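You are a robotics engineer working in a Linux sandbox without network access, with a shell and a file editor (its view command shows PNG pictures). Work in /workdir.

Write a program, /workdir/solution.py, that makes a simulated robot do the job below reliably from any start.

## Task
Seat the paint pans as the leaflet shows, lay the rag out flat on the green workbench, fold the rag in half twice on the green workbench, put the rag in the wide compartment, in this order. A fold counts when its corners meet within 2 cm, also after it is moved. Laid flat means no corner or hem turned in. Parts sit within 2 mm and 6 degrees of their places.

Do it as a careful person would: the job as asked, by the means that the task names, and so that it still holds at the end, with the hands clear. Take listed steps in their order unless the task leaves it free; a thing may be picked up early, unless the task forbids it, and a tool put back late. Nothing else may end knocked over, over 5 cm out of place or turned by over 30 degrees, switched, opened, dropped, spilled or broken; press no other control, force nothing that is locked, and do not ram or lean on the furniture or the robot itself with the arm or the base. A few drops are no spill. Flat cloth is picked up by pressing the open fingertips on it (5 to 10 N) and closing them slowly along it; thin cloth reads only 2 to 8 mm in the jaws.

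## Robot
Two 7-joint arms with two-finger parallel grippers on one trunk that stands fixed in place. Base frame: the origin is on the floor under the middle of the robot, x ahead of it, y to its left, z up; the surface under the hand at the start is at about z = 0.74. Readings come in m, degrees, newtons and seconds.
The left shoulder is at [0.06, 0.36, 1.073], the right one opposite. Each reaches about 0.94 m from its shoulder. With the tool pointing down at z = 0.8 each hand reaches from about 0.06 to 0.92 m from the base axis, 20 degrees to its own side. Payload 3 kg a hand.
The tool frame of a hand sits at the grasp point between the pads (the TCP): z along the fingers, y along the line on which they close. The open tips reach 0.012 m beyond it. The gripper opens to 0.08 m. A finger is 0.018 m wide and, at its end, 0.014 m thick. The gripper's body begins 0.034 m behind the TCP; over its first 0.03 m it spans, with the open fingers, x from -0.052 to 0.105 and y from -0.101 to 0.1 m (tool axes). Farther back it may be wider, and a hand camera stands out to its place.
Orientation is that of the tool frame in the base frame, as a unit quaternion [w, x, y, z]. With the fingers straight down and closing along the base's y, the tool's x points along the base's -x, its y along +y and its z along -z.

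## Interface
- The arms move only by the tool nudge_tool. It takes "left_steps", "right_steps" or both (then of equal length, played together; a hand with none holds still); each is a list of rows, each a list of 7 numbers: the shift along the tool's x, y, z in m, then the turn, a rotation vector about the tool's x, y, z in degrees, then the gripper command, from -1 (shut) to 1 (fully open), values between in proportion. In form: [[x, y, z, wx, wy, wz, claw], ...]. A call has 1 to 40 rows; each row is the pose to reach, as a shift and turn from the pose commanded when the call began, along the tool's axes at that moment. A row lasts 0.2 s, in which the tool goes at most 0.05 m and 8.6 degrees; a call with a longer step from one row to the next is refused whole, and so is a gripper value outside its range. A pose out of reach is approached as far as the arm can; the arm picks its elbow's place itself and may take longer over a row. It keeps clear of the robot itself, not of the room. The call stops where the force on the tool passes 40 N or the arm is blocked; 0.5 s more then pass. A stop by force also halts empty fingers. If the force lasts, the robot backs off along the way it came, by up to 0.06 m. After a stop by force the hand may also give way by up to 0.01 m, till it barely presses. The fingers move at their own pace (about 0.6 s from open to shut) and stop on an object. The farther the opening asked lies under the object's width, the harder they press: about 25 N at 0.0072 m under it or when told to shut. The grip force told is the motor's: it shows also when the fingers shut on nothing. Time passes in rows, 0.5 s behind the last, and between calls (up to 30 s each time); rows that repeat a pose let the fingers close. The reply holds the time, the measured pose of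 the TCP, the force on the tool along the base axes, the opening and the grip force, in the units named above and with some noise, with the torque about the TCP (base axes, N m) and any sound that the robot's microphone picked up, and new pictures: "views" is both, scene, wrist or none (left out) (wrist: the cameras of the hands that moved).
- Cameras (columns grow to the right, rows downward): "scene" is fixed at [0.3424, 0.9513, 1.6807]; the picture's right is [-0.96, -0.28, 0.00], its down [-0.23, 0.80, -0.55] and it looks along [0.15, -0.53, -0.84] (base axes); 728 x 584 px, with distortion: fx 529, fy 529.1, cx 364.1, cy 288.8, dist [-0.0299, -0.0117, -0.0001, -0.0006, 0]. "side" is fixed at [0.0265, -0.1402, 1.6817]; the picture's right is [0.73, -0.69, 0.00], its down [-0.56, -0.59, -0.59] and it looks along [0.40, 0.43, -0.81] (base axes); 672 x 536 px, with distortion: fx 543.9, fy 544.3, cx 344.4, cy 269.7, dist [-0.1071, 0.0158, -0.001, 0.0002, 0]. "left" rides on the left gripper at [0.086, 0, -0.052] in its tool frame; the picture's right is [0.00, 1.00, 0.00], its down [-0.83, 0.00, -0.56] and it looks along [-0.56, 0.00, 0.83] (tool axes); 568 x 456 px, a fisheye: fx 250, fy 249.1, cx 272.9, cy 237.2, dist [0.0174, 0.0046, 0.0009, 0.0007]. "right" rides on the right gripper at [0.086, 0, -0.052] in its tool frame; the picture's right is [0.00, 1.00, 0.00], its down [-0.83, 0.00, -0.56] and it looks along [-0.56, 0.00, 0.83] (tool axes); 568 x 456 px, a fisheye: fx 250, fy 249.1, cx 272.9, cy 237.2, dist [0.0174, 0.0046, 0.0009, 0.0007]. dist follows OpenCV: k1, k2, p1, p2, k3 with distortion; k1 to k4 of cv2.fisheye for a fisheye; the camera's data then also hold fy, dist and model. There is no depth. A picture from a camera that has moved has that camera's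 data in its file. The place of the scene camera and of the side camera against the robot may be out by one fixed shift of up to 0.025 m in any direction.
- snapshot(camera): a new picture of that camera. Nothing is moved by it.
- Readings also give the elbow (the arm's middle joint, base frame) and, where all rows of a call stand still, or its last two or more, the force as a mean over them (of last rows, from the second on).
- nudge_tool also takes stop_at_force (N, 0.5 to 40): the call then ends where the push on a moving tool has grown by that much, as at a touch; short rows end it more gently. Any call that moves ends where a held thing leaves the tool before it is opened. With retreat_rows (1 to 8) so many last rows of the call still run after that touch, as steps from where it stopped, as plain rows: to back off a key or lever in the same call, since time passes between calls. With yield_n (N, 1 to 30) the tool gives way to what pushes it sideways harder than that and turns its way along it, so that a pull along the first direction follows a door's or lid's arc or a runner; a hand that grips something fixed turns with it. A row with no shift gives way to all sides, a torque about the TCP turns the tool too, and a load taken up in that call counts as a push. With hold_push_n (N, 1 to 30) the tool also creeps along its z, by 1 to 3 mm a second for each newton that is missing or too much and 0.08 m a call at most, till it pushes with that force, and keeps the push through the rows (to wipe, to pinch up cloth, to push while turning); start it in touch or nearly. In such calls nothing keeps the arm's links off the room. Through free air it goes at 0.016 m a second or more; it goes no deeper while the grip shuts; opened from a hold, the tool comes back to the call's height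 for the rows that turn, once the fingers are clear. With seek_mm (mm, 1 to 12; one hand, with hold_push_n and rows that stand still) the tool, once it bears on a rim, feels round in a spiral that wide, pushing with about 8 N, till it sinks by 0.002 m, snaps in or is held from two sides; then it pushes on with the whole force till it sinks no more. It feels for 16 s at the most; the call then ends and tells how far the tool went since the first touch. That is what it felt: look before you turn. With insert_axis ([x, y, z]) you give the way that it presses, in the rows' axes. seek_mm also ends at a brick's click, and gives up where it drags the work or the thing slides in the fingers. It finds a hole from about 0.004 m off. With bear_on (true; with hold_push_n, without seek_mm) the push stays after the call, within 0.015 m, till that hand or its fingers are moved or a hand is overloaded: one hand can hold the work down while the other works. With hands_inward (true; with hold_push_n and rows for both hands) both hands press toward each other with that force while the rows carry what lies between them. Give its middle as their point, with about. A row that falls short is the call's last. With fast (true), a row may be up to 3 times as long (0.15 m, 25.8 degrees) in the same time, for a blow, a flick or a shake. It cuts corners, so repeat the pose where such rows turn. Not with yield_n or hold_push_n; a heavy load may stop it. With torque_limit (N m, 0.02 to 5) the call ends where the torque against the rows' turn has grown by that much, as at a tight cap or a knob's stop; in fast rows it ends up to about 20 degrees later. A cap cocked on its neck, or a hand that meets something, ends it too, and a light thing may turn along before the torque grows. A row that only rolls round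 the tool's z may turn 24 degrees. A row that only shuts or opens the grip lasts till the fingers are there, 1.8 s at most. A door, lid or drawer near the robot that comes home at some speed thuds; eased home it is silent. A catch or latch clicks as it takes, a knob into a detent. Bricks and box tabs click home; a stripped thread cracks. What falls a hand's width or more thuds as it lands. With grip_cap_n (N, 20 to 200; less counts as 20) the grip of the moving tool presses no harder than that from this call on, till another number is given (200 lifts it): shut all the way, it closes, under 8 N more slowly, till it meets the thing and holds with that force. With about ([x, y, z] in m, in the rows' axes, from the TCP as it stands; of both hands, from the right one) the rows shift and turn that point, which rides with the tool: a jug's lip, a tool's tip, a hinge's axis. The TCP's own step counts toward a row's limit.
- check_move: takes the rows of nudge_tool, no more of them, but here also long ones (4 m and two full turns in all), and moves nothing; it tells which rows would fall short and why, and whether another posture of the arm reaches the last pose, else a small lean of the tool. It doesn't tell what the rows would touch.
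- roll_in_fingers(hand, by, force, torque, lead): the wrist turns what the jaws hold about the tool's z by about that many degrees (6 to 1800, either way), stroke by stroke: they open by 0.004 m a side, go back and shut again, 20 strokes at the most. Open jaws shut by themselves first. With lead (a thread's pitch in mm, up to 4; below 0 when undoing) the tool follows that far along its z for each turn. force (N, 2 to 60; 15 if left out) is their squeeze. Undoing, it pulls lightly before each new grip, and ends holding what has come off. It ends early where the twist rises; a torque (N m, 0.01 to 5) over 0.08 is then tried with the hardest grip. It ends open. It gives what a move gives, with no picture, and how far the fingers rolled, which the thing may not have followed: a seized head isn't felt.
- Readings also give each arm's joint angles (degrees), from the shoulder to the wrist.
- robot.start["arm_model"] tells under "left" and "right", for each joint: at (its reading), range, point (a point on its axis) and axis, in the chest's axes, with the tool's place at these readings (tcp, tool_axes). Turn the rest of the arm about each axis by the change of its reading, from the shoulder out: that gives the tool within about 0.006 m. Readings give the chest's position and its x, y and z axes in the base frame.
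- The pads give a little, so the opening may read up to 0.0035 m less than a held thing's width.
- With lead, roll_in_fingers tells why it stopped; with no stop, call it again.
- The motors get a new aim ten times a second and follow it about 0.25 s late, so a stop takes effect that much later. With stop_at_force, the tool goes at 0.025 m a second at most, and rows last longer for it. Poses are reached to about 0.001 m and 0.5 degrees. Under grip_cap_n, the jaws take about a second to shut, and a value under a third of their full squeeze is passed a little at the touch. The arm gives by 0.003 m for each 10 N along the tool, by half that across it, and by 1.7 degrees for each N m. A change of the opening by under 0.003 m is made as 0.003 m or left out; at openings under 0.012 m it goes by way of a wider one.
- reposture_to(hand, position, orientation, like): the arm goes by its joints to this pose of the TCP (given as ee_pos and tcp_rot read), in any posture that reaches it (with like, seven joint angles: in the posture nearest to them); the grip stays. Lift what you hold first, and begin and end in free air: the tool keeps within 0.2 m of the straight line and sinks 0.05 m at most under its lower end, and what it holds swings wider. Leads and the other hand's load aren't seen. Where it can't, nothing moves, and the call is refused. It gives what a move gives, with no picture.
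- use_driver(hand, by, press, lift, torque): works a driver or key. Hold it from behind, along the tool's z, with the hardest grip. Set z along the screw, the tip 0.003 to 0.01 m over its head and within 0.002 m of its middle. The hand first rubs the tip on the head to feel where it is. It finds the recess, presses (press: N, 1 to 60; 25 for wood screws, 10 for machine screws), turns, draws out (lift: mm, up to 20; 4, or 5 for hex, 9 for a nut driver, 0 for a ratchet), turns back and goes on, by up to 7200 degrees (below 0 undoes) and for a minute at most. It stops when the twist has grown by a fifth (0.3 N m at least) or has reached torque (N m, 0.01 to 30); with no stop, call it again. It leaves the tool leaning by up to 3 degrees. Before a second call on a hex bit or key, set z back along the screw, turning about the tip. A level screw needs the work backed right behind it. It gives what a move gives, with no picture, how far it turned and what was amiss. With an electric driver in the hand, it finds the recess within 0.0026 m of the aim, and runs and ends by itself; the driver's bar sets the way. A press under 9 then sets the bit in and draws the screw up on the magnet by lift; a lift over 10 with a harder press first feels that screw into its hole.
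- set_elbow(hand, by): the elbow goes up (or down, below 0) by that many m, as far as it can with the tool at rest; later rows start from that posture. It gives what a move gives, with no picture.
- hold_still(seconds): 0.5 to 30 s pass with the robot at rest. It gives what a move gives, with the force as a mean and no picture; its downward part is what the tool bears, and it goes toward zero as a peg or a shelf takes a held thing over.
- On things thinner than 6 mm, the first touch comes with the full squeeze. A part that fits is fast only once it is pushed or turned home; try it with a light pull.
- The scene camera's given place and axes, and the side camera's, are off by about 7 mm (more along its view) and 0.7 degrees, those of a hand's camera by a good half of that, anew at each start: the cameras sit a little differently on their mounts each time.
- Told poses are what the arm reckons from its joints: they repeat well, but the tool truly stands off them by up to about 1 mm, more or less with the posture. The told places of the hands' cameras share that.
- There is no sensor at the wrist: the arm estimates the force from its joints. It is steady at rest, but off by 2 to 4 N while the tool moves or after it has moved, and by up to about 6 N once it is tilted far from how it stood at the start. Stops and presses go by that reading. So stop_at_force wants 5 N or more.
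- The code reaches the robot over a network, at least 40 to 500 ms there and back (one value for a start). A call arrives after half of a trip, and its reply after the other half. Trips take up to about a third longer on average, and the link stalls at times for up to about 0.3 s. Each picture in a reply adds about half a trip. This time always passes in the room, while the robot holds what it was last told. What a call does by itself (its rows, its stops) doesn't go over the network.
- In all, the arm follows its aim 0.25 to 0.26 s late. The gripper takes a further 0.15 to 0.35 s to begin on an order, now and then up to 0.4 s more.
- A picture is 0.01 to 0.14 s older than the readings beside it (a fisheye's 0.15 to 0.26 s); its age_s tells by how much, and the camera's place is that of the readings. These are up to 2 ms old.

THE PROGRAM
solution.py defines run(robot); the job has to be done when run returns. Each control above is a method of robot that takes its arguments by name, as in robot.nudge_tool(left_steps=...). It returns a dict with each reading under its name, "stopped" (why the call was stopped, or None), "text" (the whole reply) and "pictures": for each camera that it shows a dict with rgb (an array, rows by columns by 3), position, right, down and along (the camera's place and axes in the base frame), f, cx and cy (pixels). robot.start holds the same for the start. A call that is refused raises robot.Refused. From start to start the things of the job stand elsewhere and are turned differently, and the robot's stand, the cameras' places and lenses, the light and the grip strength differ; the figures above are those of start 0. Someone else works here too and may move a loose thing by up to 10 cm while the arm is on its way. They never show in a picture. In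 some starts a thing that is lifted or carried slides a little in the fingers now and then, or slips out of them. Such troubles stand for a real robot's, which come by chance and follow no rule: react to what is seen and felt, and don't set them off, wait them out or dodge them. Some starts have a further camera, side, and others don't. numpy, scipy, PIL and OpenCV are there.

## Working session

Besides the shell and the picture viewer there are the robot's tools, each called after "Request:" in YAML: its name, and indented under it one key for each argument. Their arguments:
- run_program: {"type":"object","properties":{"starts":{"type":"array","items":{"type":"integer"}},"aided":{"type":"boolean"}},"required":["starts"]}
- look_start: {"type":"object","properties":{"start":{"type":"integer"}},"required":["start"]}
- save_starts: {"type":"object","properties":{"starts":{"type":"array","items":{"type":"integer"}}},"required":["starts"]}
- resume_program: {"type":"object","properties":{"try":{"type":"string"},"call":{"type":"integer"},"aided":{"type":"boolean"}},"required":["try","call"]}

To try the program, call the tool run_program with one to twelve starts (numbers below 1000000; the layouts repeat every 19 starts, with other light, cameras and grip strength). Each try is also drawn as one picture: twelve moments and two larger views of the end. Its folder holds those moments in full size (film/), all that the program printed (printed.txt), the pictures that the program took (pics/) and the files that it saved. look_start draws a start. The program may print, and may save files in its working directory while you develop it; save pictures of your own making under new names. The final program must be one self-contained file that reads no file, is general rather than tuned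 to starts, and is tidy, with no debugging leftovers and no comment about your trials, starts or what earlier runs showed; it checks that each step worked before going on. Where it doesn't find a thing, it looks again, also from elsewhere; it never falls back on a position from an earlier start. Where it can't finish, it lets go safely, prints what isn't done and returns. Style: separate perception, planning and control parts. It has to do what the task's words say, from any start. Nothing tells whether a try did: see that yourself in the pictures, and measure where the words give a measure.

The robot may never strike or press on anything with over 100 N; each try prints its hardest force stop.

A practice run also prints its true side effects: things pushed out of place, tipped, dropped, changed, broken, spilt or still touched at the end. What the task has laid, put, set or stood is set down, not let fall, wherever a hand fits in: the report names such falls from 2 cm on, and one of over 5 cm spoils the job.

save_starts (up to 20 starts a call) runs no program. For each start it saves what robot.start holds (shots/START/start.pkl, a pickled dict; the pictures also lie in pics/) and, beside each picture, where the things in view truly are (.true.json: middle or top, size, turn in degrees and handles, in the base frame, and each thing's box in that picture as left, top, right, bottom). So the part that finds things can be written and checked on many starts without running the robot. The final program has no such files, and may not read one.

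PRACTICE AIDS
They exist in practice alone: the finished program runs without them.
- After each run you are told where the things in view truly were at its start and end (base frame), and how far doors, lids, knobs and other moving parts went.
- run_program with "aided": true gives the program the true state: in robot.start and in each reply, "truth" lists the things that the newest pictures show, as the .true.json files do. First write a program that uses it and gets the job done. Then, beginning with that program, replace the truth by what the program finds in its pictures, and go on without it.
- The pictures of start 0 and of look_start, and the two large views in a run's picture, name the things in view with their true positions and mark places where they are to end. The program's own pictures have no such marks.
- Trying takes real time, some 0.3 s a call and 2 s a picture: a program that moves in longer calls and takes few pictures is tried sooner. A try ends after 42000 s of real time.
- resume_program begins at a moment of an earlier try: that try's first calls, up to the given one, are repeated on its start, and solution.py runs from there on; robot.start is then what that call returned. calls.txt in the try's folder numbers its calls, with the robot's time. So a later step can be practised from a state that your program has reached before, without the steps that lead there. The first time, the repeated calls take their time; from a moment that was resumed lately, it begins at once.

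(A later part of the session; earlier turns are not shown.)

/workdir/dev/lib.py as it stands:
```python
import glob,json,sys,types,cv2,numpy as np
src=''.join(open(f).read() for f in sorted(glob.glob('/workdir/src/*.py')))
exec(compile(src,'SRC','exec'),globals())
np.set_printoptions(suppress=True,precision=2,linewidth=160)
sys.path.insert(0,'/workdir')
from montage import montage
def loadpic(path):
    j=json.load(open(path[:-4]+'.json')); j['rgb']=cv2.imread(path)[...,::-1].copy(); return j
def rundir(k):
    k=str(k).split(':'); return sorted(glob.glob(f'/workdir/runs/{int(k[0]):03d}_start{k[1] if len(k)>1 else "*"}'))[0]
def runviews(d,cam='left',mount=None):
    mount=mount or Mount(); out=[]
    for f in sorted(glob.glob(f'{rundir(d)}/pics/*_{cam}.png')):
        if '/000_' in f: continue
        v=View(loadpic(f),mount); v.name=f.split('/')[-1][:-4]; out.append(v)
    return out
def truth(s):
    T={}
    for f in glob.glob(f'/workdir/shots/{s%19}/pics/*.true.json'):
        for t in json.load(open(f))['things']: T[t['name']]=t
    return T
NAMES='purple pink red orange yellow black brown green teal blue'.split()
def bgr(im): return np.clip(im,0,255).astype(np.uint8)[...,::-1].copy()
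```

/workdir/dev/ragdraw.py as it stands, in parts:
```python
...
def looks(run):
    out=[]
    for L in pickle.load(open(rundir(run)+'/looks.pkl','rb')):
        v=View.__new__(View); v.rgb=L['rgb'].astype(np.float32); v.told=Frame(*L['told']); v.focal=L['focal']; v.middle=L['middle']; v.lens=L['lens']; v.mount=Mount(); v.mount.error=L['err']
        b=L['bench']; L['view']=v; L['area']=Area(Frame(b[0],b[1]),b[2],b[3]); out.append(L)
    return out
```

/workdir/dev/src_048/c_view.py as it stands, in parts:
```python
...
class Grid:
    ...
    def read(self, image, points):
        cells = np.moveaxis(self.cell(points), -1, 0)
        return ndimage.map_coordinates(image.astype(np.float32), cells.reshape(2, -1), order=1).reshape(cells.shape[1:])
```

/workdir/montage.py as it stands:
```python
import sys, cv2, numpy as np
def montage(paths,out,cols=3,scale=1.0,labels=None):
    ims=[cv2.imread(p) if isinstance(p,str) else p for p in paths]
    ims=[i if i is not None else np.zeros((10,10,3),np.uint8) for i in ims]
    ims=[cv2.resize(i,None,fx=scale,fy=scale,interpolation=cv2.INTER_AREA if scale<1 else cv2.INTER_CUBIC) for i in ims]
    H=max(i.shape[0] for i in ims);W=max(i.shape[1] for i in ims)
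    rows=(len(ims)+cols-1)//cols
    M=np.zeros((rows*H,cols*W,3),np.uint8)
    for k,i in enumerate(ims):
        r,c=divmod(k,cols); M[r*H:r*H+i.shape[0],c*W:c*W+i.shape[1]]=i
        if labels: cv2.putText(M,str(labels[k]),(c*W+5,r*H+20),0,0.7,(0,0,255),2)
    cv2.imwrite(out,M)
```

Request:
run_program:
  starts: [57,58,59,61,63,64,66,67,68,69,71,74]
  aided: true

```text
start 57: the program ran to its end; ended at 493 s after 193 calls; force stops 0; side effects: none; picture: runs/059_start57/film.png
truly, at the start (base frame, m): yellow paint pan middle [0.408, 0.63, 0.756], turned 1.0 degrees; orange paint pan middle [0.345, 0.548, 0.756], turned 3.0 degrees; red paint pan middle [0.401, 0.475, 0.756], turned 6.0 degrees; pink paint pan middle [0.329, 0.401, 0.756], turned 2.0 degrees; purple paint pan middle [0.328, 0.757, 0.756], turned 31.0 degrees; blue paint pan middle [0.397, 0.383, 0.756], turned 150.0 degrees; teal paint pan middle [0.408, 0.548, 0.756], turned -3.0 degrees; green paint pan middle [0.321, 0.486, 0.756], turned 91.0 degrees; brown paint pan middle [0.306, 0.652, 0.751], turned -180.0 degrees; black paint pan middle [0.417, 0.722, 0.756], turned -11.0 degrees; rag middle [0.475, 0.019, 0.766], its own corners [[0.517, 0.038, 0.741], [0.443, 0.127, 0.742], [0.529, 0.08, 0.78], [0.473, -0.075, 0.741]], 19% lying open; green workbench top [0.707, 0.518, 0.74], turned 90.0 degrees; wide compartment top [0.577, 0.641, 0.755], turned 90.0 degrees; paint board middle [0.515, 0.548, 0.75], turned -90.0 degrees; sketch box middle [0.577, 0.548, 0.761], turned -90.0 degrees
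truly, at the end (base frame, m): yellow paint pan middle [0.408, 0.63, 0.756], turned 1.0 degrees; orange paint pan middle [0.345, 0.548, 0.756], turned 3.0 degrees; red paint pan middle [0.401, 0.475, 0.756], turned 6.0 degrees; pink paint pan middle [0.329, 0.401, 0.756], turned 2.0 degrees; purple paint pan middle [0.328, 0.757, 0.756], turned 31.0 degrees; blue paint pan middle [0.397, 0.383, 0.756], turned 150.0 degrees; teal paint pan middle [0.408, 0.548, 0.756], turned -3.0 degrees; green paint pan middle [0.321, 0.486, 0.756], turned 91.0 degrees; brown paint pan middle [0.306, 0.652, 0.751], turned -180.0 degrees; black paint pan middle [0.417, 0.722, 0.756], turned -11.0 degrees; rag middle [0.585, 0.647, 0.759], its own corners [[0.503, 0.709, 0.769], [0.506, 0.712, 0.756], [0.504, 0.709, 0.757], [0.5, 0.711, 0.756]], 27% lying open; green workbench top [0.707, 0.518, 0.74], turned 90.0 degrees; wide compartment top [0.577, 0.641, 0.755], turned 90.0 degrees; paint board middle [0.515, 0.548, 0.75], turned -90.0 degrees; sketch box middle [0.577, 0.548, 0.761], turned -90.0 degrees; paint leaflet middle [0.845, 0.513, 0.873], turned -91.0 degrees

start 58: the program ran to its end; ended at 466 s after 174 calls; force stops 0; side effects: none; picture: runs/059_start58/film.png
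truly, at the start (base frame, m): yellow paint pan middle [0.408, 0.63, 0.756], turned 1.0 degrees; orange paint pan middle [0.33, 0.54, 0.756], turned 36.0 degrees; red paint pan middle [0.408, 0.466, 0.756], turned 0.0 degrees; pink paint pan middle [0.315, 0.387, 0.755], turned 90.0 degrees; purple paint pan middle [0.321, 0.699, 0.756], turned -43.0 degrees; blue paint pan middle [0.408, 0.384, 0.756], turned 3.0 degrees; teal paint pan middle [0.408, 0.548, 0.756], turned -3.0 degrees; green paint pan middle [0.345, 0.466, 0.756], turned -1.0 degrees; brown paint pan middle [0.345, 0.63, 0.756], turned 0.0 degrees; black paint pan middle [0.377, 0.76, 0.756], turned 108.0 degrees; rag middle [0.515, 0.011, 0.767], its own corners [[0.563, 0.024, 0.741], [0.497, 0.104, 0.741], [0.566, 0.063, 0.797], [0.497, -0.109, 0.741]], 21% lying open; green workbench top [0.707, 0.518, 0.74], turned 90.0 degrees; wide compartment top [0.577, 0.642, 0.755], turned 90.0 degrees; paint board middle [0.515, 0.548, 0.75], turned -90.0 degrees; sketch box middle [0.577, 0.548, 0.761], turned -90.0 degrees
truly, at the end (base frame, m): yellow paint pan middle [0.408, 0.63, 0.756], turned 1.0 degrees; orange paint pan middle [0.33, 0.54, 0.756], turned 36.0 degrees; red paint pan middle [0.408, 0.466, 0.756], turned 0.0 degrees; pink paint pan middle [0.315, 0.387, 0.755], turned 90.0 degrees; purple paint pan middle [0.321, 0.699, 0.756], turned -43.0 degrees; blue paint pan middle [0.408, 0.384, 0.756], turned 3.0 degrees; teal paint pan middle [0.408, 0.548, 0.756], turned -3.0 degrees; green paint pan middle [0.345, 0.466, 0.756], turned -1.0 degrees; brown paint pan middle [0.345, 0.63, 0.756], turned 0.0 degrees; black paint pan middle [0.377, 0.76, 0.756], turned 108.0 degrees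; rag middle [0.579, 0.652, 0.759], its own corners [[0.5, 0.719, 0.765], [0.502, 0.722, 0.756], [0.502, 0.72, 0.758], [0.496, 0.717, 0.765]], 27% lying open; green workbench top [0.707, 0.518, 0.74], turned 90.0 degrees; wide compartment top [0.577, 0.642, 0.755], turned 90.0 degrees; paint board middle [0.515, 0.548, 0.75], turned -90.0 degrees; sketch box middle [0.577, 0.548, 0.761], turned -90.0 degrees; paint leaflet middle [0.828, 0.502, 0.873], turned -92.0 degrees

start 59: the program ran to its end; ended at 615 s after 243 calls; force stops 0; side effects: none; picture: runs/059_start59/film.png
truly, at the start (base frame, m): yellow paint pan middle [0.408, 0.63, 0.756], turned 1.0 degrees; orange paint pan middle [0.317, 0.537, 0.755], turned -81.0 degrees; red paint pan middle [0.415, 0.492, 0.756], turned 101.0 degrees; pink paint pan middle [0.311, 0.392, 0.754], turned -71.0 degrees; purple paint pan middle [0.307, 0.742, 0.753], turned -102.0 degrees; blue paint pan middle [0.408, 0.384, 0.756], turned 3.0 degrees; teal paint pan middle [0.408, 0.548, 0.756], turned -3.0 degrees; green paint pan middle [0.323, 0.456, 0.756], turned 42.0 degrees; brown paint pan middle [0.321, 0.612, 0.756], turned -33.0 degrees; black paint pan middle [0.408, 0.712, 0.756], turned -2.0 degrees; rag middle [0.469, 0.021, 0.766], its own corners [[0.504, 0.051, 0.754], [0.444, 0.113, 0.758], [0.506, 0.076, 0.799], [0.457, -0.073, 0.741]], 20% lying open; green workbench top [0.707, 0.518, 0.74], turned 90.0 degrees; wide compartment top [0.577, 0.642, 0.755], turned 90.0 degrees; paint board middle [0.515, 0.548, 0.75], turned -90.0 degrees; sketch box middle [0.577, 0.548, 0.761], turned -90.0 degrees
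truly, at the end (base frame, m): yellow paint pan middle [0.408, 0.63, 0.756], turned 1.0 degrees; orange paint pan middle [0.317, 0.537, 0.755], turned -81.0 degrees; red paint pan middle [0.415, 0.492, 0.756], turned 101.0 degrees; pink paint pan middle [0.311, 0.392, 0.754], turned -71.0 degrees; purple paint pan middle [0.307, 0.742, 0.753], turned -102.0 degrees; blue paint pan middle [0.408, 0.384, 0.756], turned 3.0 degrees; teal paint pan middle [0.408, 0.548, 0.756], turned -3.0 degrees; green paint pan middle [0.323, 0.456, 0.756], turned 42.0 degrees; brown paint pan middle [0.321, 0.612, 0.756], turned -33.0 degrees; black paint pan middle [0.408, 0.712, 0.756], turned -2.0 degrees; rag middle [0.581, 0.646, 0.759], its own corners [[0.5, 0.712, 0.757], [0.502, 0.715, 0.756], [0.499, 0.705, 0.761], [0.497, 0.709, 0.76]], 27% lying open; green workbench top [0.707, 0.518, 0.74], turned 90.0 degrees; wide compartment top [0.577, 0.642, 0.755], turned 90.0 degrees; paint board middle [0.515, 0.548, 0.75], turned -90.0 degrees; sketch box middle [0.577, 0.548, 0.761], turned -90.0 degrees; paint leaflet middle [0.846, 0.478, 0.873], turned -92.0 degrees

start 61: the program ran to its end; ended at 699 s after 270 calls; force stops 1, the hardest at 40 N; side effects: none; picture: runs/059_start61/film.png
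truly, at the start (base frame, m): yellow paint pan middle [0.408, 0.63, 0.756], turned 1.0 degrees; orange paint pan middle [0.306, 0.555, 0.752], turned -150.0 degrees; red paint pan middle [0.408, 0.466, 0.756], turned 0.0 degrees; pink paint pan middle [0.345, 0.384, 0.756], turned 2.0 degrees; purple paint pan middle [0.343, 0.74, 0.756], turned 60.0 degrees; blue paint pan middle [0.408, 0.384, 0.756], turned 3.0 degrees; teal paint pan middle [0.408, 0.548, 0.756], turned -3.0 degrees; green paint pan middle [0.323, 0.48, 0.756], turned 124.0 degrees; brown paint pan middle [0.324, 0.663, 0.756], turned -89.0 degrees; black paint pan middle [0.408, 0.712, 0.756], turned -2.0 degrees; rag middle [0.551, 0.077, 0.766], its own corners [[0.604, 0.087, 0.749], [0.542, 0.174, 0.745], [0.617, 0.123, 0.774], [0.56, -0.044, 0.742]], 19% lying open; green workbench top [0.707, 0.518, 0.74], turned 90.0 degrees; wide compartment top [0.577, 0.641, 0.755], turned 90.0 degrees; paint board middle [0.515, 0.548, 0.75], turned -90.0 degrees; sketch box middle [0.577, 0.548, 0.761], turned -90.0 degrees
truly, at the end (base frame, m): yellow paint pan middle [0.408, 0.63, 0.756], turned 1.0 degrees; orange paint pan middle [0.306, 0.555, 0.752], turned -150.0 degrees; red paint pan middle [0.408, 0.466, 0.756], turned 0.0 degrees; pink paint pan middle [0.345, 0.384, 0.756], turned 2.0 degrees; purple paint pan middle [0.343, 0.74, 0.756], turned 60.0 degrees; blue paint pan middle [0.408, 0.384, 0.756], turned 3.0 degrees; teal paint pan middle [0.408, 0.548, 0.756], turned -3.0 degrees; green paint pan middle [0.323, 0.48, 0.756], turned 124.0 degrees; brown paint pan middle [0.324, 0.663, 0.756], turned -89.0 degrees; black paint pan middle [0.408, 0.712, 0.756], turned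 -2.0 degrees; rag middle [0.58, 0.65, 0.759], its own corners [[0.49, 0.703, 0.763], [0.497, 0.714, 0.756], [0.498, 0.711, 0.758], [0.491, 0.709, 0.759]], 27% lying open; green workbench top [0.707, 0.518, 0.74], turned 90.0 degrees; wide compartment top [0.577, 0.641, 0.755], turned 90.0 degrees; paint board middle [0.515, 0.548, 0.75], turned -90.0 degrees; sketch box middle [0.577, 0.548, 0.761], turned -90.0 degrees; paint leaflet middle [0.857, 0.447, 0.873], turned -96.0 degrees

start 63: the program ran to its end; ended at 445 s after 174 calls; force stops 0; side effects: none; picture: runs/059_start63/film.png
truly, at the start (base frame, m): yellow paint pan middle [0.408, 0.652, 0.756], turned -118.0 degrees; orange paint pan middle [0.345, 0.572, 0.756], turned -91.0 degrees; red paint pan middle [0.408, 0.466, 0.756], turned 0.0 degrees; pink paint pan middle [0.345, 0.384, 0.756], turned 2.0 degrees; purple paint pan middle [0.333, 0.75, 0.756], turned 93.0 degrees; blue paint pan middle [0.408, 0.384, 0.756], turned 3.0 degrees; teal paint pan middle [0.408, 0.548, 0.756], turned -3.0 degrees; green paint pan middle [0.307, 0.502, 0.753], turned -48.0 degrees; brown paint pan middle [0.342, 0.646, 0.756], turned 174.0 degrees; black paint pan middle [0.408, 0.712, 0.756], turned -2.0 degrees; rag middle [0.539, 0.048, 0.765], its own corners [[0.583, 0.067, 0.741], [0.523, 0.141, 0.741], [0.597, 0.086, 0.788], [0.565, -0.075, 0.742]], 20% lying open; green workbench top [0.707, 0.518, 0.74], turned 90.0 degrees; wide compartment top [0.577, 0.642, 0.755], turned 90.0 degrees; paint board middle [0.515, 0.548, 0.75], turned -90.0 degrees; sketch box middle [0.577, 0.548, 0.761], turned -90.0 degrees; paint leaflet middle [0.841, 0.523, 0.873], turned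 -93.0 degrees
truly, at the end (base frame, m): yellow paint pan middle [0.408, 0.652, 0.756], turned -118.0 degrees; orange paint pan middle [0.345, 0.572, 0.756], turned -91.0 degrees; red paint pan middle [0.408, 0.466, 0.756], turned 0.0 degrees; pink paint pan middle [0.345, 0.384, 0.756], turned 2.0 degrees; purple paint pan middle [0.333, 0.75, 0.756], turned 93.0 degrees; blue paint pan middle [0.408, 0.384, 0.756], turned 3.0 degrees; teal paint pan middle [0.408, 0.548, 0.756], turned -3.0 degrees; green paint pan middle [0.307, 0.502, 0.753], turned -48.0 degrees; brown paint pan middle [0.342, 0.646, 0.756], turned 174.0 degrees; black paint pan middle [0.408, 0.712, 0.756], turned -2.0 degrees; rag middle [0.582, 0.647, 0.765], its own corners [[0.495, 0.709, 0.759], [0.503, 0.703, 0.757], [0.507, 0.71, 0.756], [0.494, 0.7, 0.76]], 25% lying open; green workbench top [0.707, 0.518, 0.74], turned 90.0 degrees; wide compartment top [0.577, 0.642, 0.755], turned 90.0 degrees; paint board middle [0.515, 0.548, 0.75], turned -90.0 degrees; sketch box middle [0.577, 0.548, 0.761], turned -90.0 degrees; paint leaflet middle [0.841, 0.523, 0.873], turned -93.0 degrees

start 64: the program ran to its end; ended at 1234 s after 448 calls; force stops 0; side effects: none; picture: runs/059_start64/film.png
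truly, at the start (base frame, m): yellow paint pan middle [0.404, 0.643, 0.756], turned 103.0 degrees; orange paint pan middle [0.351, 0.557, 0.756], turned -175.0 degrees; red paint pan middle [0.408, 0.466, 0.756], turned 0.0 degrees; pink paint pan middle [0.345, 0.384, 0.756], turned 2.0 degrees; purple paint pan middle [0.323, 0.745, 0.756], turned 81.0 degrees; blue paint pan middle [0.408, 0.384, 0.756], turned 3.0 degrees; teal paint pan middle [0.408, 0.548, 0.756], turned -3.0 degrees; green paint pan middle [0.345, 0.466, 0.756], turned -1.0 degrees; brown paint pan middle [0.314, 0.685, 0.754], turned -35.0 degrees; black paint pan middle [0.336, 0.614, 0.756], turned -92.0 degrees; rag middle [0.537, 0.063, 0.766], its own corners [[0.587, 0.079, 0.743], [0.516, 0.135, 0.741], [0.585, 0.131, 0.791], [0.545, -0.049, 0.741]], 20% lying open; green workbench top [0.707, 0.518, 0.74], turned 90.0 degrees; wide compartment top [0.577, 0.641, 0.755], turned 90.0 degrees; paint board middle [0.515, 0.548, 0.75], turned -90.0 degrees; sketch box middle [0.577, 0.548, 0.761], turned -90.0 degrees
truly, at the end (base frame, m): yellow paint pan middle [0.404, 0.643, 0.756], turned 103.0 degrees; orange paint pan middle [0.351, 0.557, 0.756], turned -175.0 degrees; red paint pan middle [0.408, 0.466, 0.756], turned 0.0 degrees; pink paint pan middle [0.345, 0.384, 0.756], turned 2.0 degrees; purple paint pan middle [0.323, 0.745, 0.756], turned 81.0 degrees; blue paint pan middle [0.408, 0.384, 0.756], turned 3.0 degrees; teal paint pan middle [0.408, 0.548, 0.756], turned -3.0 degrees; green paint pan middle [0.345, 0.466, 0.756], turned -1.0 degrees; brown paint pan middle [0.314, 0.685, 0.754], turned -35.0 degrees; black paint pan middle [0.336, 0.614, 0.756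], turned -92.0 degrees; rag middle [0.575, 0.654, 0.759], its own corners [[0.49, 0.714, 0.761], [0.5, 0.716, 0.763], [0.49, 0.72, 0.756], [0.489, 0.719, 0.757]], 26% lying open; green workbench top [0.707, 0.518, 0.74], turned 90.0 degrees; wide compartment top [0.577, 0.641, 0.755], turned 90.0 degrees; paint board middle [0.515, 0.548, 0.75], turned -90.0 degrees; sketch box middle [0.577, 0.548, 0.761], turned -90.0 degrees; paint leaflet middle [0.844, 0.562, 0.873], turned -84.0 degrees

start 66: the program ran to its end; ended at 483 s after 186 calls; force stops 0; side effects: none; picture: runs/059_start66/film.png
truly, at the start (base frame, m): yellow paint pan middle [0.358, 0.68, 0.756], turned 1.0 degrees; orange paint pan middle [0.351, 0.761, 0.756], turned -89.0 degrees; red paint pan middle [0.358, 0.516, 0.756], turned 0.0 degrees; pink paint pan middle [0.295, 0.434, 0.756], turned 2.0 degrees; purple paint pan middle [0.261, 0.806, 0.753], turned -17.0 degrees; blue paint pan middle [0.358, 0.434, 0.756], turned 3.0 degrees; teal paint pan middle [0.343, 0.617, 0.756], turned -92.0 degrees; green paint pan middle [0.294, 0.5, 0.756], turned 37.0 degrees; brown paint pan middle [0.295, 0.68, 0.756], turned 0.0 degrees; black paint pan middle [0.358, 0.817, 0.756], turned -84.0 degrees; rag middle [0.504, 0.161, 0.765], its own corners [[0.563, 0.161, 0.755], [0.488, 0.246, 0.756], [0.531, 0.177, 0.814], [0.497, 0.041, 0.741]], 22% lying open; green workbench top [0.657, 0.568, 0.74], turned 90.0 degrees; wide compartment top [0.527, 0.691, 0.755], turned 90.0 degrees; sketch box middle [0.527, 0.598, 0.761], turned -90.0 degrees; paint board middle [0.465, 0.598, 0.75], turned -90.0 degrees; blue t-shirt middle [0.715, -0.279, 0.735], its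 own corners (two of the hem, then the upper outer ends) [[0.72, -0.198, 0.702], [0.738, -0.274, 0.701], [0.617, -0.295, 0.701], [0.788, -0.218, 0.703]], the middle of its top edge [0.662, -0.371, 0.702], 17% lying open
truly, at the end (base frame, m): yellow paint pan middle [0.358, 0.68, 0.756], turned 1.0 degrees; orange paint pan middle [0.351, 0.761, 0.756], turned -89.0 degrees; red paint pan middle [0.358, 0.516, 0.756], turned 0.0 degrees; pink paint pan middle [0.295, 0.434, 0.756], turned 2.0 degrees; purple paint pan middle [0.261, 0.806, 0.753], turned -17.0 degrees; blue paint pan middle [0.358, 0.434, 0.756], turned 3.0 degrees; teal paint pan middle [0.343, 0.617, 0.756], turned -92.0 degrees; green paint pan middle [0.294, 0.5, 0.756], turned 37.0 degrees; brown paint pan middle [0.295, 0.68, 0.756], turned 0.0 degrees; black paint pan middle [0.358, 0.817, 0.756], turned -84.0 degrees; rag middle [0.534, 0.686, 0.766], its own corners [[0.476, 0.767, 0.756], [0.469, 0.747, 0.757], [0.464, 0.761, 0.757], [0.462, 0.754, 0.759]], 24% lying open; green workbench top [0.657, 0.568, 0.74], turned 90.0 degrees; wide compartment top [0.527, 0.691, 0.755], turned 90.0 degrees; paint board middle [0.465, 0.598, 0.75], turned -90.0 degrees; sketch box middle [0.527, 0.598, 0.761], turned -90.0 degrees; paint leaflet middle [0.805, 0.569, 0.873], turned -91.0 degrees

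start 67: the program ran to its end; ended at 734 s after 261 calls; force stops 0; side effects: none; picture: runs/059_start67/film.png
truly, at the start (base frame, m): yellow paint pan middle [0.408, 0.63, 0.756], turned 1.0 degrees; orange paint pan middle [0.308, 0.547, 0.753], turned -102.0 degrees; red paint pan middle [0.408, 0.495, 0.756], turned 73.0 degrees; pink paint pan middle [0.345, 0.384, 0.756], turned 2.0 degrees; purple paint pan middle [0.322, 0.702, 0.756], turned 107.0 degrees; blue paint pan middle [0.408, 0.384, 0.756], turned 3.0 degrees; teal paint pan middle [0.414, 0.562, 0.756], turned 133.0 degrees; green paint pan middle [0.329, 0.48, 0.756], turned 100.0 degrees; brown paint pan middle [0.326, 0.618, 0.756], turned 142.0 degrees; black paint pan middle [0.379, 0.737, 0.756], turned 177.0 degrees; rag middle [0.507, 0.028, 0.766], its own corners [[0.549, 0.032, 0.741], [0.5, 0.139, 0.743], [0.57, 0.082, 0.806], [0.477, -0.115, 0.741]], 23% lying open; green workbench top [0.707, 0.518, 0.74], turned 90.0 degrees; wide compartment top [0.577, 0.641, 0.755], turned 90.0 degrees; paint board middle [0.515, 0.548, 0.75], turned -90.0 degrees; sketch box middle [0.577, 0.548, 0.761], turned -90.0 degrees
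truly, at the end (base frame, m): yellow paint pan middle [0.408, 0.63, 0.756], turned 1.0 degrees; orange paint pan middle [0.308, 0.547, 0.753], turned -102.0 degrees; red paint pan middle [0.408, 0.495, 0.756], turned 73.0 degrees; pink paint pan middle [0.345, 0.384, 0.756], turned 2.0 degrees; purple paint pan middle [0.322, 0.702, 0.756], turned 107.0 degrees; blue paint pan middle [0.408, 0.384, 0.756], turned 3.0 degrees; teal paint pan middle [0.414, 0.562, 0.756], turned 133.0 degrees; green paint pan middle [0.329, 0.48, 0.756], turned 100.0 degrees; brown paint pan middle [0.326, 0.618, 0.756], turned 142.0 degrees; black paint pan middle [0.379, 0.737, 0.756], turned 177.0 degrees; rag middle [0.583, 0.646, 0.76], its own corners [[0.505, 0.714, 0.756], [0.506, 0.693, 0.762], [0.498, 0.713, 0.761], [0.501, 0.709, 0.759]], 26% lying open; green workbench top [0.707, 0.518, 0.74], turned 90.0 degrees; wide compartment top [0.577, 0.641, 0.755], turned 90.0 degrees; paint board middle [0.515, 0.548, 0.75], turned -90.0 degrees; sketch box middle [0.577, 0.548, 0.761], turned -90.0 degrees; paint leaflet middle [0.848, 0.458, 0.873], turned -93.0 degrees

start 68: the program ran to its end; ended at 567 s after 202 calls; force stops 0; side effects: none; picture: runs/059_start68/film.png
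truly, at the start (base frame, m): yellow paint pan middle [0.416, 0.613, 0.756], turned -150.0 degrees; orange paint pan middle [0.329, 0.762, 0.756], turned 90.0 degrees; red paint pan middle [0.408, 0.466, 0.756], turned 0.0 degrees; pink paint pan middle [0.345, 0.384, 0.756], turned 2.0 degrees; purple paint pan middle [0.345, 0.712, 0.756], turned -3.0 degrees; blue paint pan middle [0.408, 0.384, 0.756], turned 3.0 degrees; teal paint pan middle [0.4, 0.536, 0.756], turned 23.0 degrees; green paint pan middle [0.345, 0.466, 0.756], turned -1.0 degrees; brown paint pan middle [0.311, 0.554, 0.754], turned 61.0 degrees; black paint pan middle [0.356, 0.628, 0.756], turned -94.0 degrees; rag middle [0.589, 0.05, 0.765], its own corners [[0.624, 0.074, 0.741], [0.547, 0.141, 0.748], [0.611, 0.038, 0.792], [0.593, -0.097, 0.741]], 24% lying open; green workbench top [0.707, 0.518, 0.74], turned 90.0 degrees; wide compartment top [0.577, 0.641, 0.755], turned 90.0 degrees; paint board middle [0.515, 0.548, 0.75], turned -90.0 degrees; sketch box middle [0.577, 0.548, 0.761], turned -90.0 degrees
truly, at the end (base frame, m): yellow paint pan middle [0.416, 0.613, 0.756], turned -150.0 degrees; orange paint pan middle [0.329, 0.762, 0.756], turned 90.0 degrees; red paint pan middle [0.408, 0.466, 0.756], turned 0.0 degrees; pink paint pan middle [0.345, 0.384, 0.756], turned 2.0 degrees; purple paint pan middle [0.345, 0.712, 0.756], turned -3.0 degrees; blue paint pan middle [0.408, 0.384, 0.756], turned 3.0 degrees; teal paint pan middle [0.4, 0.536, 0.756], turned 23.0 degrees; green paint pan middle [0.345, 0.466, 0.756], turned -1.0 degrees; brown paint pan middle [0.311, 0.554, 0.754], turned 61.0 degrees; black paint pan middle [0.356, 0.628, 0.756], turned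 -94.0 degrees; rag middle [0.581, 0.648, 0.759], its own corners [[0.495, 0.711, 0.758], [0.504, 0.69, 0.782], [0.503, 0.717, 0.756], [0.5, 0.717, 0.758]], 27% lying open; green workbench top [0.707, 0.518, 0.74], turned 90.0 degrees; wide compartment top [0.577, 0.641, 0.755], turned 90.0 degrees; paint board middle [0.515, 0.548, 0.75], turned -90.0 degrees; sketch box middle [0.577, 0.548, 0.761], turned -90.0 degrees; paint leaflet middle [0.843, 0.553, 0.873], turned -94.0 degrees

start 69: the program ran to its end; ended at 463 s after 185 calls; force stops 1, the hardest at 40 N; side effects: none; picture: runs/059_start69/film.png
truly, at the start (base frame, m): yellow paint pan middle [0.351, 0.723, 0.756], turned -44.0 degrees; orange paint pan middle [0.295, 0.648, 0.756], turned 3.0 degrees; red paint pan middle [0.358, 0.566, 0.756], turned 0.0 degrees; pink paint pan middle [0.295, 0.484, 0.756], turned 2.0 degrees; purple paint pan middle [0.254, 0.855, 0.747], turned 180.0 degrees; blue paint pan middle [0.373, 0.497, 0.756], turned 12.0 degrees; teal paint pan middle [0.356, 0.619, 0.756], turned -99.0 degrees; green paint pan middle [0.295, 0.566, 0.756], turned -1.0 degrees; brown paint pan middle [0.261, 0.717, 0.753], turned 37.0 degrees; black paint pan middle [0.328, 0.861, 0.756], turned 180.0 degrees; rag middle [0.463, 0.134, 0.766], its own corners [[0.511, 0.163, 0.745], [0.444, 0.236, 0.741], [0.508, 0.188, 0.777], [0.481, 0.026, 0.741]], 19% lying open; green workbench top [0.657, 0.618, 0.74], turned 90.0 degrees; wide compartment top [0.527, 0.741, 0.755], turned 90.0 degrees; paint board middle [0.465, 0.648, 0.75], turned -90.0 degrees; sketch box middle [0.527, 0.648, 0.761], turned -90.0 degrees; paint leaflet middle [0.772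, 0.561, 0.873], turned -90.0 degrees
truly, at the end (base frame, m): yellow paint pan middle [0.351, 0.723, 0.756], turned -44.0 degrees; orange paint pan middle [0.295, 0.648, 0.756], turned 3.0 degrees; red paint pan middle [0.358, 0.566, 0.756], turned 0.0 degrees; pink paint pan middle [0.295, 0.484, 0.756], turned 2.0 degrees; purple paint pan middle [0.254, 0.855, 0.747], turned 180.0 degrees; blue paint pan middle [0.373, 0.497, 0.756], turned 12.0 degrees; teal paint pan middle [0.356, 0.619, 0.756], turned -99.0 degrees; green paint pan middle [0.295, 0.566, 0.756], turned -1.0 degrees; brown paint pan middle [0.261, 0.717, 0.753], turned 37.0 degrees; black paint pan middle [0.328, 0.861, 0.756], turned 180.0 degrees; rag middle [0.528, 0.747, 0.759], its own corners [[0.448, 0.813, 0.756], [0.447, 0.814, 0.758], [0.447, 0.816, 0.759], [0.453, 0.814, 0.763]], 27% lying open; green workbench top [0.657, 0.618, 0.74], turned 90.0 degrees; wide compartment top [0.527, 0.741, 0.755], turned 90.0 degrees; paint board middle [0.465, 0.648, 0.75], turned -90.0 degrees; sketch box middle [0.527, 0.648, 0.761], turned -90.0 degrees; paint leaflet middle [0.78, 0.561, 0.873], turned -88.0 degrees

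start 71: the program ran to its end; ended at 1786 s after 644 calls; force stops 2, the hardest at 62 N; side effects: none; picture: runs/059_start71/film.png
truly, at the start (base frame, m): yellow paint pan middle [0.351, 0.71, 0.756], turned 91.0 degrees; orange paint pan middle [0.293, 0.787, 0.756], turned -102.0 degrees; red paint pan middle [0.358, 0.577, 0.756], turned 90.0 degrees; pink paint pan middle [0.295, 0.484, 0.756], turned 2.0 degrees; purple paint pan middle [0.259, 0.86, 0.753], turned 108.0 degrees; blue paint pan middle [0.358, 0.484, 0.756], turned 3.0 degrees; teal paint pan middle [0.358, 0.648, 0.756], turned -3.0 degrees; green paint pan middle [0.258, 0.567, 0.753], turned 57.0 degrees; brown paint pan middle [0.295, 0.73, 0.756], turned 0.0 degrees; black paint pan middle [0.368, 0.83, 0.756], turned 96.0 degrees; rag middle [0.469, 0.101, 0.763], its own corners [[0.512, 0.124, 0.741], [0.423, 0.209, 0.752], [0.482, 0.105, 0.788], [0.483, -0.026, 0.741]], 25% lying open; green workbench top [0.657, 0.618, 0.74], turned 90.0 degrees; wide compartment top [0.527, 0.742, 0.755], turned 90.0 degrees
truly, at the end (base frame, m): yellow paint pan middle [0.351, 0.71, 0.756], turned 91.0 degrees; orange paint pan middle [0.293, 0.787, 0.756], turned -102.0 degrees; red paint pan middle [0.358, 0.577, 0.756], turned 90.0 degrees; pink paint pan middle [0.295, 0.484, 0.756], turned 2.0 degrees; purple paint pan middle [0.259, 0.86, 0.753], turned 108.0 degrees; blue paint pan middle [0.358, 0.484, 0.756], turned 3.0 degrees; teal paint pan middle [0.358, 0.648, 0.756], turned -3.0 degrees; green paint pan middle [0.258, 0.567, 0.753], turned 57.0 degrees; brown paint pan middle [0.295, 0.73, 0.756], turned 0.0 degrees; black paint pan middle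 [0.368, 0.83, 0.756], turned 96.0 degrees; rag middle [0.529, 0.747, 0.759], its own corners [[0.447, 0.814, 0.766], [0.485, 0.778, 0.765], [0.451, 0.818, 0.756], [0.453, 0.815, 0.763]], 26% lying open; green workbench top [0.657, 0.618, 0.74], turned 90.0 degrees; wide compartment top [0.527, 0.742, 0.755], turned 90.0 degrees; paint board middle [0.465, 0.648, 0.75], turned -90.0 degrees; sketch box middle [0.527, 0.648, 0.761], turned -90.0 degrees; paint leaflet middle [0.798, 0.593, 0.873], turned -89.0 degrees

start 74: the program ran to its end; ended at 1076 s after 392 calls; force stops 0; side effects: none; picture: runs/059_start74/film.png
truly, at the start (base frame, m): yellow paint pan middle [0.458, 0.68, 0.756], turned 1.0 degrees; orange paint pan middle [0.395, 0.598, 0.756], turned 3.0 degrees; red paint pan middle [0.458, 0.516, 0.756], turned 0.0 degrees; pink paint pan middle [0.364, 0.439, 0.755], turned 68.0 degrees; purple paint pan middle [0.405, 0.795, 0.756], turned 77.0 degrees; blue paint pan middle [0.458, 0.434, 0.756], turned 3.0 degrees; teal paint pan middle [0.458, 0.598, 0.756], turned -3.0 degrees; green paint pan middle [0.36, 0.519, 0.752], turned -180.0 degrees; brown paint pan middle [0.36, 0.705, 0.753], turned -27.0 degrees; black paint pan middle [0.458, 0.762, 0.756], turned -2.0 degrees; rag middle [0.51, 0.124, 0.768], its own corners [[0.561, 0.139, 0.743], [0.503, 0.202, 0.76], [0.581, 0.139, 0.794], [0.533, 0.0, 0.741]], 21% lying open; green workbench top [0.757, 0.568, 0.74], turned 90.0 degrees; wide compartment top [0.627, 0.692, 0.755], turned 90.0 degrees; paint board middle [0.565, 0.598, 0.75], turned -90.0 degrees; sketch box middle [0.627, 0.598, 0.761], turned -90.0 degrees
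truly, at the end (base frame, m): yellow paint pan middle [0.458, 0.68, 0.756], turned 1.0 degrees; orange paint pan middle [0.395, 0.598, 0.756], turned 3.0 degrees; red paint pan middle [0.458, 0.516, 0.756], turned 0.0 degrees; pink paint pan middle [0.364, 0.439, 0.755], turned 68.0 degrees; purple paint pan middle [0.405, 0.795, 0.756], turned 77.0 degrees; blue paint pan middle [0.458, 0.434, 0.756], turned 3.0 degrees; teal paint pan middle [0.458, 0.598, 0.756], turned -3.0 degrees; green paint pan middle [0.36, 0.519, 0.752], turned -180.0 degrees; brown paint pan middle [0.36, 0.705, 0.753], turned -27.0 degrees; black paint pan middle [0.458, 0.762, 0.756], turned -2.0 degrees; rag middle [0.634, 0.692, 0.762], its own corners [[0.554, 0.764, 0.761], [0.559, 0.759, 0.76], [0.564, 0.767, 0.758], [0.559, 0.751, 0.772]], 26% lying open; green workbench top [0.757, 0.568, 0.74], turned 90.0 degrees; wide compartment top [0.627, 0.692, 0.755], turned 90.0 degrees; paint board middle [0.565, 0.598, 0.75], turned -90.0 degrees; sketch box middle [0.627, 0.598, 0.761], turned -90.0 degrees; paint leaflet middle [0.893, 0.633, 0.873], turned -87.0 degrees
```

```bash
cd /workdir; python dev/seq2.py 59 | cut -c1-330; for s in 57 58 59 61 63 64 66 67 68 69 71 74; do echo -n "$s pad: "; grep "== pad" runs/059_start$s/log.txt | tail -1 | cut -c1-110; done; grep -H "FORCE" runs/059*/log.txt | cut -c1-420
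```

```text
57:  .20h22 .44h31 .74h31 .81h11 .97h11 1.00t 1.00 FLAT11~t~ DONE 14
58:  .22s12 .55h13 .72h11 .99t .99 FLAT11~t~~~ DONE 12
59:  .22s23 .36h31 .43h12 .47h12 .97h11 .98t .98 FLATx SETBACK(the rag is not ) .97h22 .99t .98 FLAT11~t~ DONE 12
61:  .20s11L! .45sx .46h44 .50h11 .90h12 .98h12 1.00t 1.00 FLATx SETBACK(the rag is not ) .97h11 .99~ .99t .99 FLAT11~t~~ DONE 15
63:  .21h11!L! .34h32 .57h31 .94h11 .99t .99 FLAT11~t~ DONE 17
64:  .20s41 .41h42 .44h21 .51h11 .42hx .44h21 .87h11 .88h12 .87h11 .93h22 .89h21 .92h21 .93h11 .88h21 .92hx .91h11 .95h11 .94h21 .88h32 .94h11 .96~ .96h11 1.00~ 1.00t 1.00 FLAT11~t~ DONE 13
66:  .22s24 .28hx .30h52 .44h21 .94h11 .99t .99 FLAT11~t~ SETBACK(the rag does no) DONE 21
67:  .23s11 .47h21 .78h31L! .39s44!L! .35h11 .44s11 .66h11 .93h21 .98~ 1.00t 1.00 FLAT11~t~ DONE 22
68:  .25h31 .45h32 .76h22 .88h11 .99~ .98~ 1.00t 1.00 FLAT11~t~ DONE 37
69:  .19h42 .35h12 .71h12 .90h11 .99t .99 FLAT11~t~~ DONE 9
71:  .25s14 .45s43!L! .40s14 .40s14!L! .38h41 .62h11 .97h11 .98h11 .98h12 .99h21 .95h21 .99h11 .92h11 .98h22 .99h21 .99h11 .98~ .98~ .96h11 .99~ .97h11 .99t .99 FLAT11~t SETBACK(the second fold) .26s11 .38h21 .30s11 .63h11 .85h11 .91h22 .95h21 .99~ 1.00t 1.00 FLAT11~t~ DONE 53
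74:  .22s41 .33h13 .70h21 .98t .98h22 .90h11 .98~ 1.00t 1.00 FLAT11~t SETBACK(the second fold) .29h12 .36h12 .93h21 .99h11 .95h12 1.00~ .99~ 1.00t 1.00 FLAT11~t~ DONE 22
57 pad: [165] == pad gap 13 x [410 413 408 406] y [96 88 88 96] z [11  1  2  1] top 21
58 pad: [133] == pad gap 16 x [539 541 542 540] y [ 99  87  90 101] z [9 1 3 8] top 20
59 pad: [216] == pad gap 11 x [541 538 536 540] y [89 85 95 95] z [2 1 5 4] top 17
61 pad: [233] == pad gap 14 x [407 410 411 405] y [96 88 85 98] z [8 1 3 2] top 20
63 pad: [146] == pad gap 10 x [406 411 413 406] y [105  96  99  98] z [4 2 1 6] top 21
64 pad: [421] == pad gap 14 x [537 537 536 540] y [119 107 120 119] z [4 7 1 3] top 22
66 pad: [158] == pad gap 18 x [361 359 357 357] y [139 134 152 149] z [1 2 1 5] top 22
67 pad: [233] == pad gap 17 x [417 407 406 410] y [120 108 124 117] z [1 6 2 2] top 31
68 pad: [174] == pad gap 30 x [407 410 420 410] y [122 104 123 122] z [ 2 22  1  1] top 22
69 pad: [151] == pad gap 9 x [486 491 494 490] y [212 211 215 210] z [1 2 3 7] top 17
71 pad: [614] == pad gap 52 x [354 391 362 362] y [222 186 220 217] z [11 14  1  8] top 17
74 pad: [364] == pad gap 17 x [454 457 460 463] y [168 155 161 159] z [ 5  4  1 16] top 20
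runs/059_start61/log.txt:[167]    FORCE nudge_tool {} [('left', [0.6967, 0.1827, 0.7699], [0.9, 0.3, 2.5], [-2.7, 47.0, 19.6, 98.8, -23.3, 37.9, -13.9]), ('right', [0.4496, -0.3115, 1.0219], [1.0, 1.9, 0.0], [14.0, -23.9, -6.8, 150.9, -3.5, 52.7, -20.5])]
runs/059_start69/log.txt:[96]    FORCE nudge_tool {} [('left', [0.745, 0.2698, 0.8566], [-2.3, -0.9, -1.6], [-7.3, 51.5, 21.2, 72.8, -15.6, 74.3, 15.5]), ('right', [0.3939, -0.2127, 1.0157], [0.5, 0.2, -0.9], [32.1, -28.7, -8.3, 155.7, -5.2, 53.0, -2.0])]
runs/059_start71/log.txt:[290]    FORCE nudge_tool {'hold_push_n': 12} [('left', [0.4837, 0.2259, 0.7542], [-0.3, -0.4, 1.4], [-13.4, 28.4, 23.1, 142.0, -43.6, 15.9, -40.4]), ('right', [0.4844, -0.0877, 0.7544], [-0.5, 1.1, 0.2], [47.3, 30.7, -11.6, 133.2, 20.8, 17.6, -72.4])]
runs/059_start71/log.txt:[533]    FORCE nudge_tool {'hold_push_n': 12} [('left', [0.4838, 0.2258, 0.7538], [-1.3, 0.4, 6.6], [-23.9, 31.7, 32.0, 140.6, -54.6, 19.6, -32.5]), ('right', [0.484, -0.0881, 0.7544], [1.4, 0.5, -0.6], [22.6, 30.1, 7.9, 133.7, -13.9, 16.7, -47.2])]
```

```bash
cd /workdir && cat > dev/stages.py <<'EOF'
exec(open('/workdir/dev/lib.py').read()); exec(open('/workdir/dev/ragdraw.py').read())
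run=int(sys.argv[1]); mm=lambda a: np.round(np.asarray(a)*1e3).astype(int)
for d in sorted(glob.glob(f'/workdir/runs/{run:03d}_start*')):
    s=d.split('start')[-1]; Ls=looks(f'{run}:{s}'); prev=None
    for i,L in enumerate(Ls):
        T=L['truth'][0]
        if T is None: continue
        if L['tag']=='flatc' and prev!='flatc':
            pos=''.join('NF'[int(t[0]>T[:,0].mean())]+'RL'[int(t[1]>T[:,1].mean())]+' ' for t in T)
            print(f'\n{s} @{L["call"]} flat z',mm(T[:,2]-.74),pos,'sides',mm(np.linalg.norm(T-np.roll(T,1,0),axis=1)),end=' ')
        if L['tag']=='stripc' and prev!='stripc':
            D=np.linalg.norm(T[:,None]-T,axis=-1)+np.eye(4); print('| strip z',mm(T[:,2]-.74),'g',mm(D.min(1)),end=' ')
        if L['layers']==4 and L['tag']=='look' and prev in('look',) and Ls[i-1]['layers']==2 or L['tag']=='padc' and prev!='padc':
            print('| pad z',mm(T[:,2]-.74),mm(np.linalg.norm(T[:,None]-T,axis=-1).max()),end=' ')
        prev=L['tag']
EOF
python dev/stages.py 59; echo; sed -n '/^\[15[0-9]\]/,/^\[17[0-9]\]/p' runs/059_start61/log.txt | cut -c1-160 | head; grep -n "^\[\(8[5-9]\|9[0-9]\)\]" runs/059_start69/log.txt | cut -c1-160; grep  "^\[\(28[0-9]\|29[0-4]\)\]" runs/059_start71/log.txt | cut -c1-200
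```

```text
57 @111 flat z [ 1  1  1 13] FR FL NL NR  sides [312 313 315 307] | strip z [ 1  1  1 16] g [17  6  6 17] | pad z [13  1  2  1] 15 | pad z [11  1  2  1] 13 
58 @78 flat z [1 1 1 1] NR NL FL FR  sides [313 311 314 315] | strip z [1 1 3 1] g [4 4 4 4] | pad z [9 1 3 8] 16 | pad z [9 1 3 8] 16 
59 @112 flat z [1 2 1 2] FL NL NR FR  sides [303 312 313 311] 
59 @161 flat z [1 2 1 1] FL NL NR FR  sides [311 314 309 312] | strip z [2 1 2 2] g [4 4 8 8] | pad z [2 1 5 4] 11 | pad z [2 1 5 4] 11 
61 @123 flat z [1 1 1 1] FL NL NR FR  sides [314 315 307 311] 
61 @179 flat z [1 1 1 1] FR FL NL NR  sides [314 313 312 304] | strip z [1 1 3 2] g [6 3 3 6] | pad z [8 1 3 3] 14 | pad z [8 1 3 2] 14 
63 @92 flat z [1 3 1 2] NR NL FL FR  sides [311 311 314 310] | strip z [2 5 1 1] g [4 8 8 4] | pad z [4 2 1 6] 10 | pad z [4 2 1 6] 10 
64 @366 flat z [1 1 1 1] FR NR NL FL  sides [315 314 315 315] | strip z [5 3 1 2] g [5 5 6 6] | pad z [4 7 1 2] 14 | pad z [4 7 1 3] 14 
66 @104 flat z [2 4 1 1] FL NL NR FR  sides [312 313 307 309] | strip z [1 6 2 1] g [10 10  2  2] | pad z [1 2 1 3] 18 | pad z [1 2 1 5] 18 
67 @179 flat z [1 1 1 3] FL FR NR NL  sides [315 312 313 312] | strip z [1 6 8 6] g [9 5 5 9] | pad z [1 6 1 1] 17 | pad z [1 6 2 2] 17 
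68 @120 flat z [ 1 14  4  1] NR NR FR FL  sides [314 307 306 312] | strip z [4 1 1 1] g [ 5  5 11 11] | pad z [ 2 25  1  1] 34 | pad z [ 2 22  1  1] 30 
69 @95 flat z [1 1 3 2] NL FL FR NR  sides [312 312 314 312] | strip z [1 3 7 1] g [8 8 8 8] | pad z [1 2 3 8] 9 | pad z [1 2 3 7] 9 
71 @356 flat z [ 2 16  3  2] NR FR FL NL  sides [312 308 309 314] | strip z [ 1 20  4  1] g [21 21  4  4] | pad z [25  3  3  1] 57 
71 @558 flat z [ 1 25  3  7] NR FR FR FL  sides [311 309 307 311] | strip z [1 1 1 9] g [47 47 10 10] | pad z [11  9  1  8] 56 | pad z [11 14  1  8] 52 
74 @139 flat z [1 4 6 8] NR NR NL FR  sides [311 309 312 313] | strip z [1 1 6 9] g [9 7 7 9] | pad z [14  1  7  4] 136 
74 @310 flat z [ 1  6  4 10] NR NL FL FR  sides [310 312 313 310] | strip z [2 8 2 1] g [ 6 12 12  6] | pad z [ 5  4  1 16] 17 | pad z [ 5  4  1 16] 17 
[153] look 13 L1 size 0.99 [314 311 315 323]  open 0.98 0.756 ears OPEN [ 3  4 13  3] z [1 1 1 1] t 408
[153]   slide [613  17] [563  48] -89
[162] look 14 L1 size 0.99 [316 303 319 316]  open 0.99 0.748 ears FLAT [3 3 7 3] z [1 1 1 1] t 434
[162]   tamp
[167]    stopped: in row 5 (left hand): the force on the tool passed its limit at 40 N (the readings
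[167]    FORCE nudge_tool {} [('left', [0.6967, 0.1827, 0.7699], [0.9, 0.3, 2.5], [-2.7, 47.0, 19.6, 98.8, -23.3, 37.9, -13.9]), ('right', [0.4496, -0.3115, 1.0
[177] look 15 L1 size 0.99 [314 303 318 317]  open 0.99 0.748 ears FLAT [3 3 6 3] z [1 1 1 1] t 472
16:[93] look 5 L1 size 0.99 [316 311 315 312]  open 0.99 0.749 ears FLAT [3 0 3 4] z [1 1 3 2] t 236
17:[96]    stopped: in row 12 (left hand): the force on the tool passed its limit at 40 N (the reading
18:[96]    FORCE nudge_tool {} [('left', [0.745, 0.2698, 0.8566], [-2.3, -0.9, -1.6], [-7.3, 51.5, 21.2, 72.8, -15.6, 74.3, 15.5]), ('right', [0.3939, -0.2127, 
19:[96] TRAVEL FAILED [('left', '[744 269 838] y0', '[745 270 857] y0')]
[290]    stopped: in row 2 (left hand): the force on the tool passed its limit at 62 N (the readings
[290]    FORCE nudge_tool {'hold_push_n': 12} [('left', [0.4837, 0.2259, 0.7542], [-0.3, -0.4, 1.4], [-13.4, 28.4, 23.1, 142.0, -43.6, 15.9, -40.4]), ('right', [0.4844, -0.0877, 0.7544], [-0.5, 1.1, 0
[293] look 18 L1 size 0.96 [317 318 318 314] cut open 0.98 0.751 ears  t 876
[293]   plan hem 0.86 out [0.7 0.7]
```

```bash
cd /workdir && sed -n '284,293p;529,535p' runs/059_start71/calls.txt | cut -c1-260; grep "^\[53[0-4]\]" runs/059_start71/log.txt | cut -c1-150;  python - <<'EOF'
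exec(open('/workdir/dev/lib.py').read())
for s in range(19):
    T=truth(s); l=T.get('paint leaflet'); b=T.get('sketch box')
    if s==0: print(l)
    if l and b: print(s,np.array(l['middle'])-b['middle']+[.03,.1175,0],l.get('turn',l.get('turned')),end=' | ')
EOF
```

```text
284 861.3 s nudge_tool
285 863.6 s nudge_tool
286 865.0 s nudge_tool
287 867.4 s nudge_tool
288 868.2 s nudge_tool
289 869.7 s nudge_tool
290 870.6 s nudge_tool
291 872.3 s nudge_tool
292 876.3 s nudge_tool
293 876.5 s snapshot
529 1509.4 s nudge_tool
530 1510.7 s nudge_tool
531 1513.1 s nudge_tool
532 1513.9 s nudge_tool
533 1515.9 s nudge_tool
534 1518.9 s nudge_tool
535 1520.1 s nudge_tool
[533]    stopped: in row 4 (left hand): the force on the tool passed its limit at 41 N (the readings
[533]    FORCE nudge_tool {'hold_push_n': 12} [('left', [0.4838, 0.2258, 0.7538], [-1.3, 0.4, 6.6], [-23.9, 31.7, 32.0, 140.6, -54.6, 19.6, -32.5]), (
None
```

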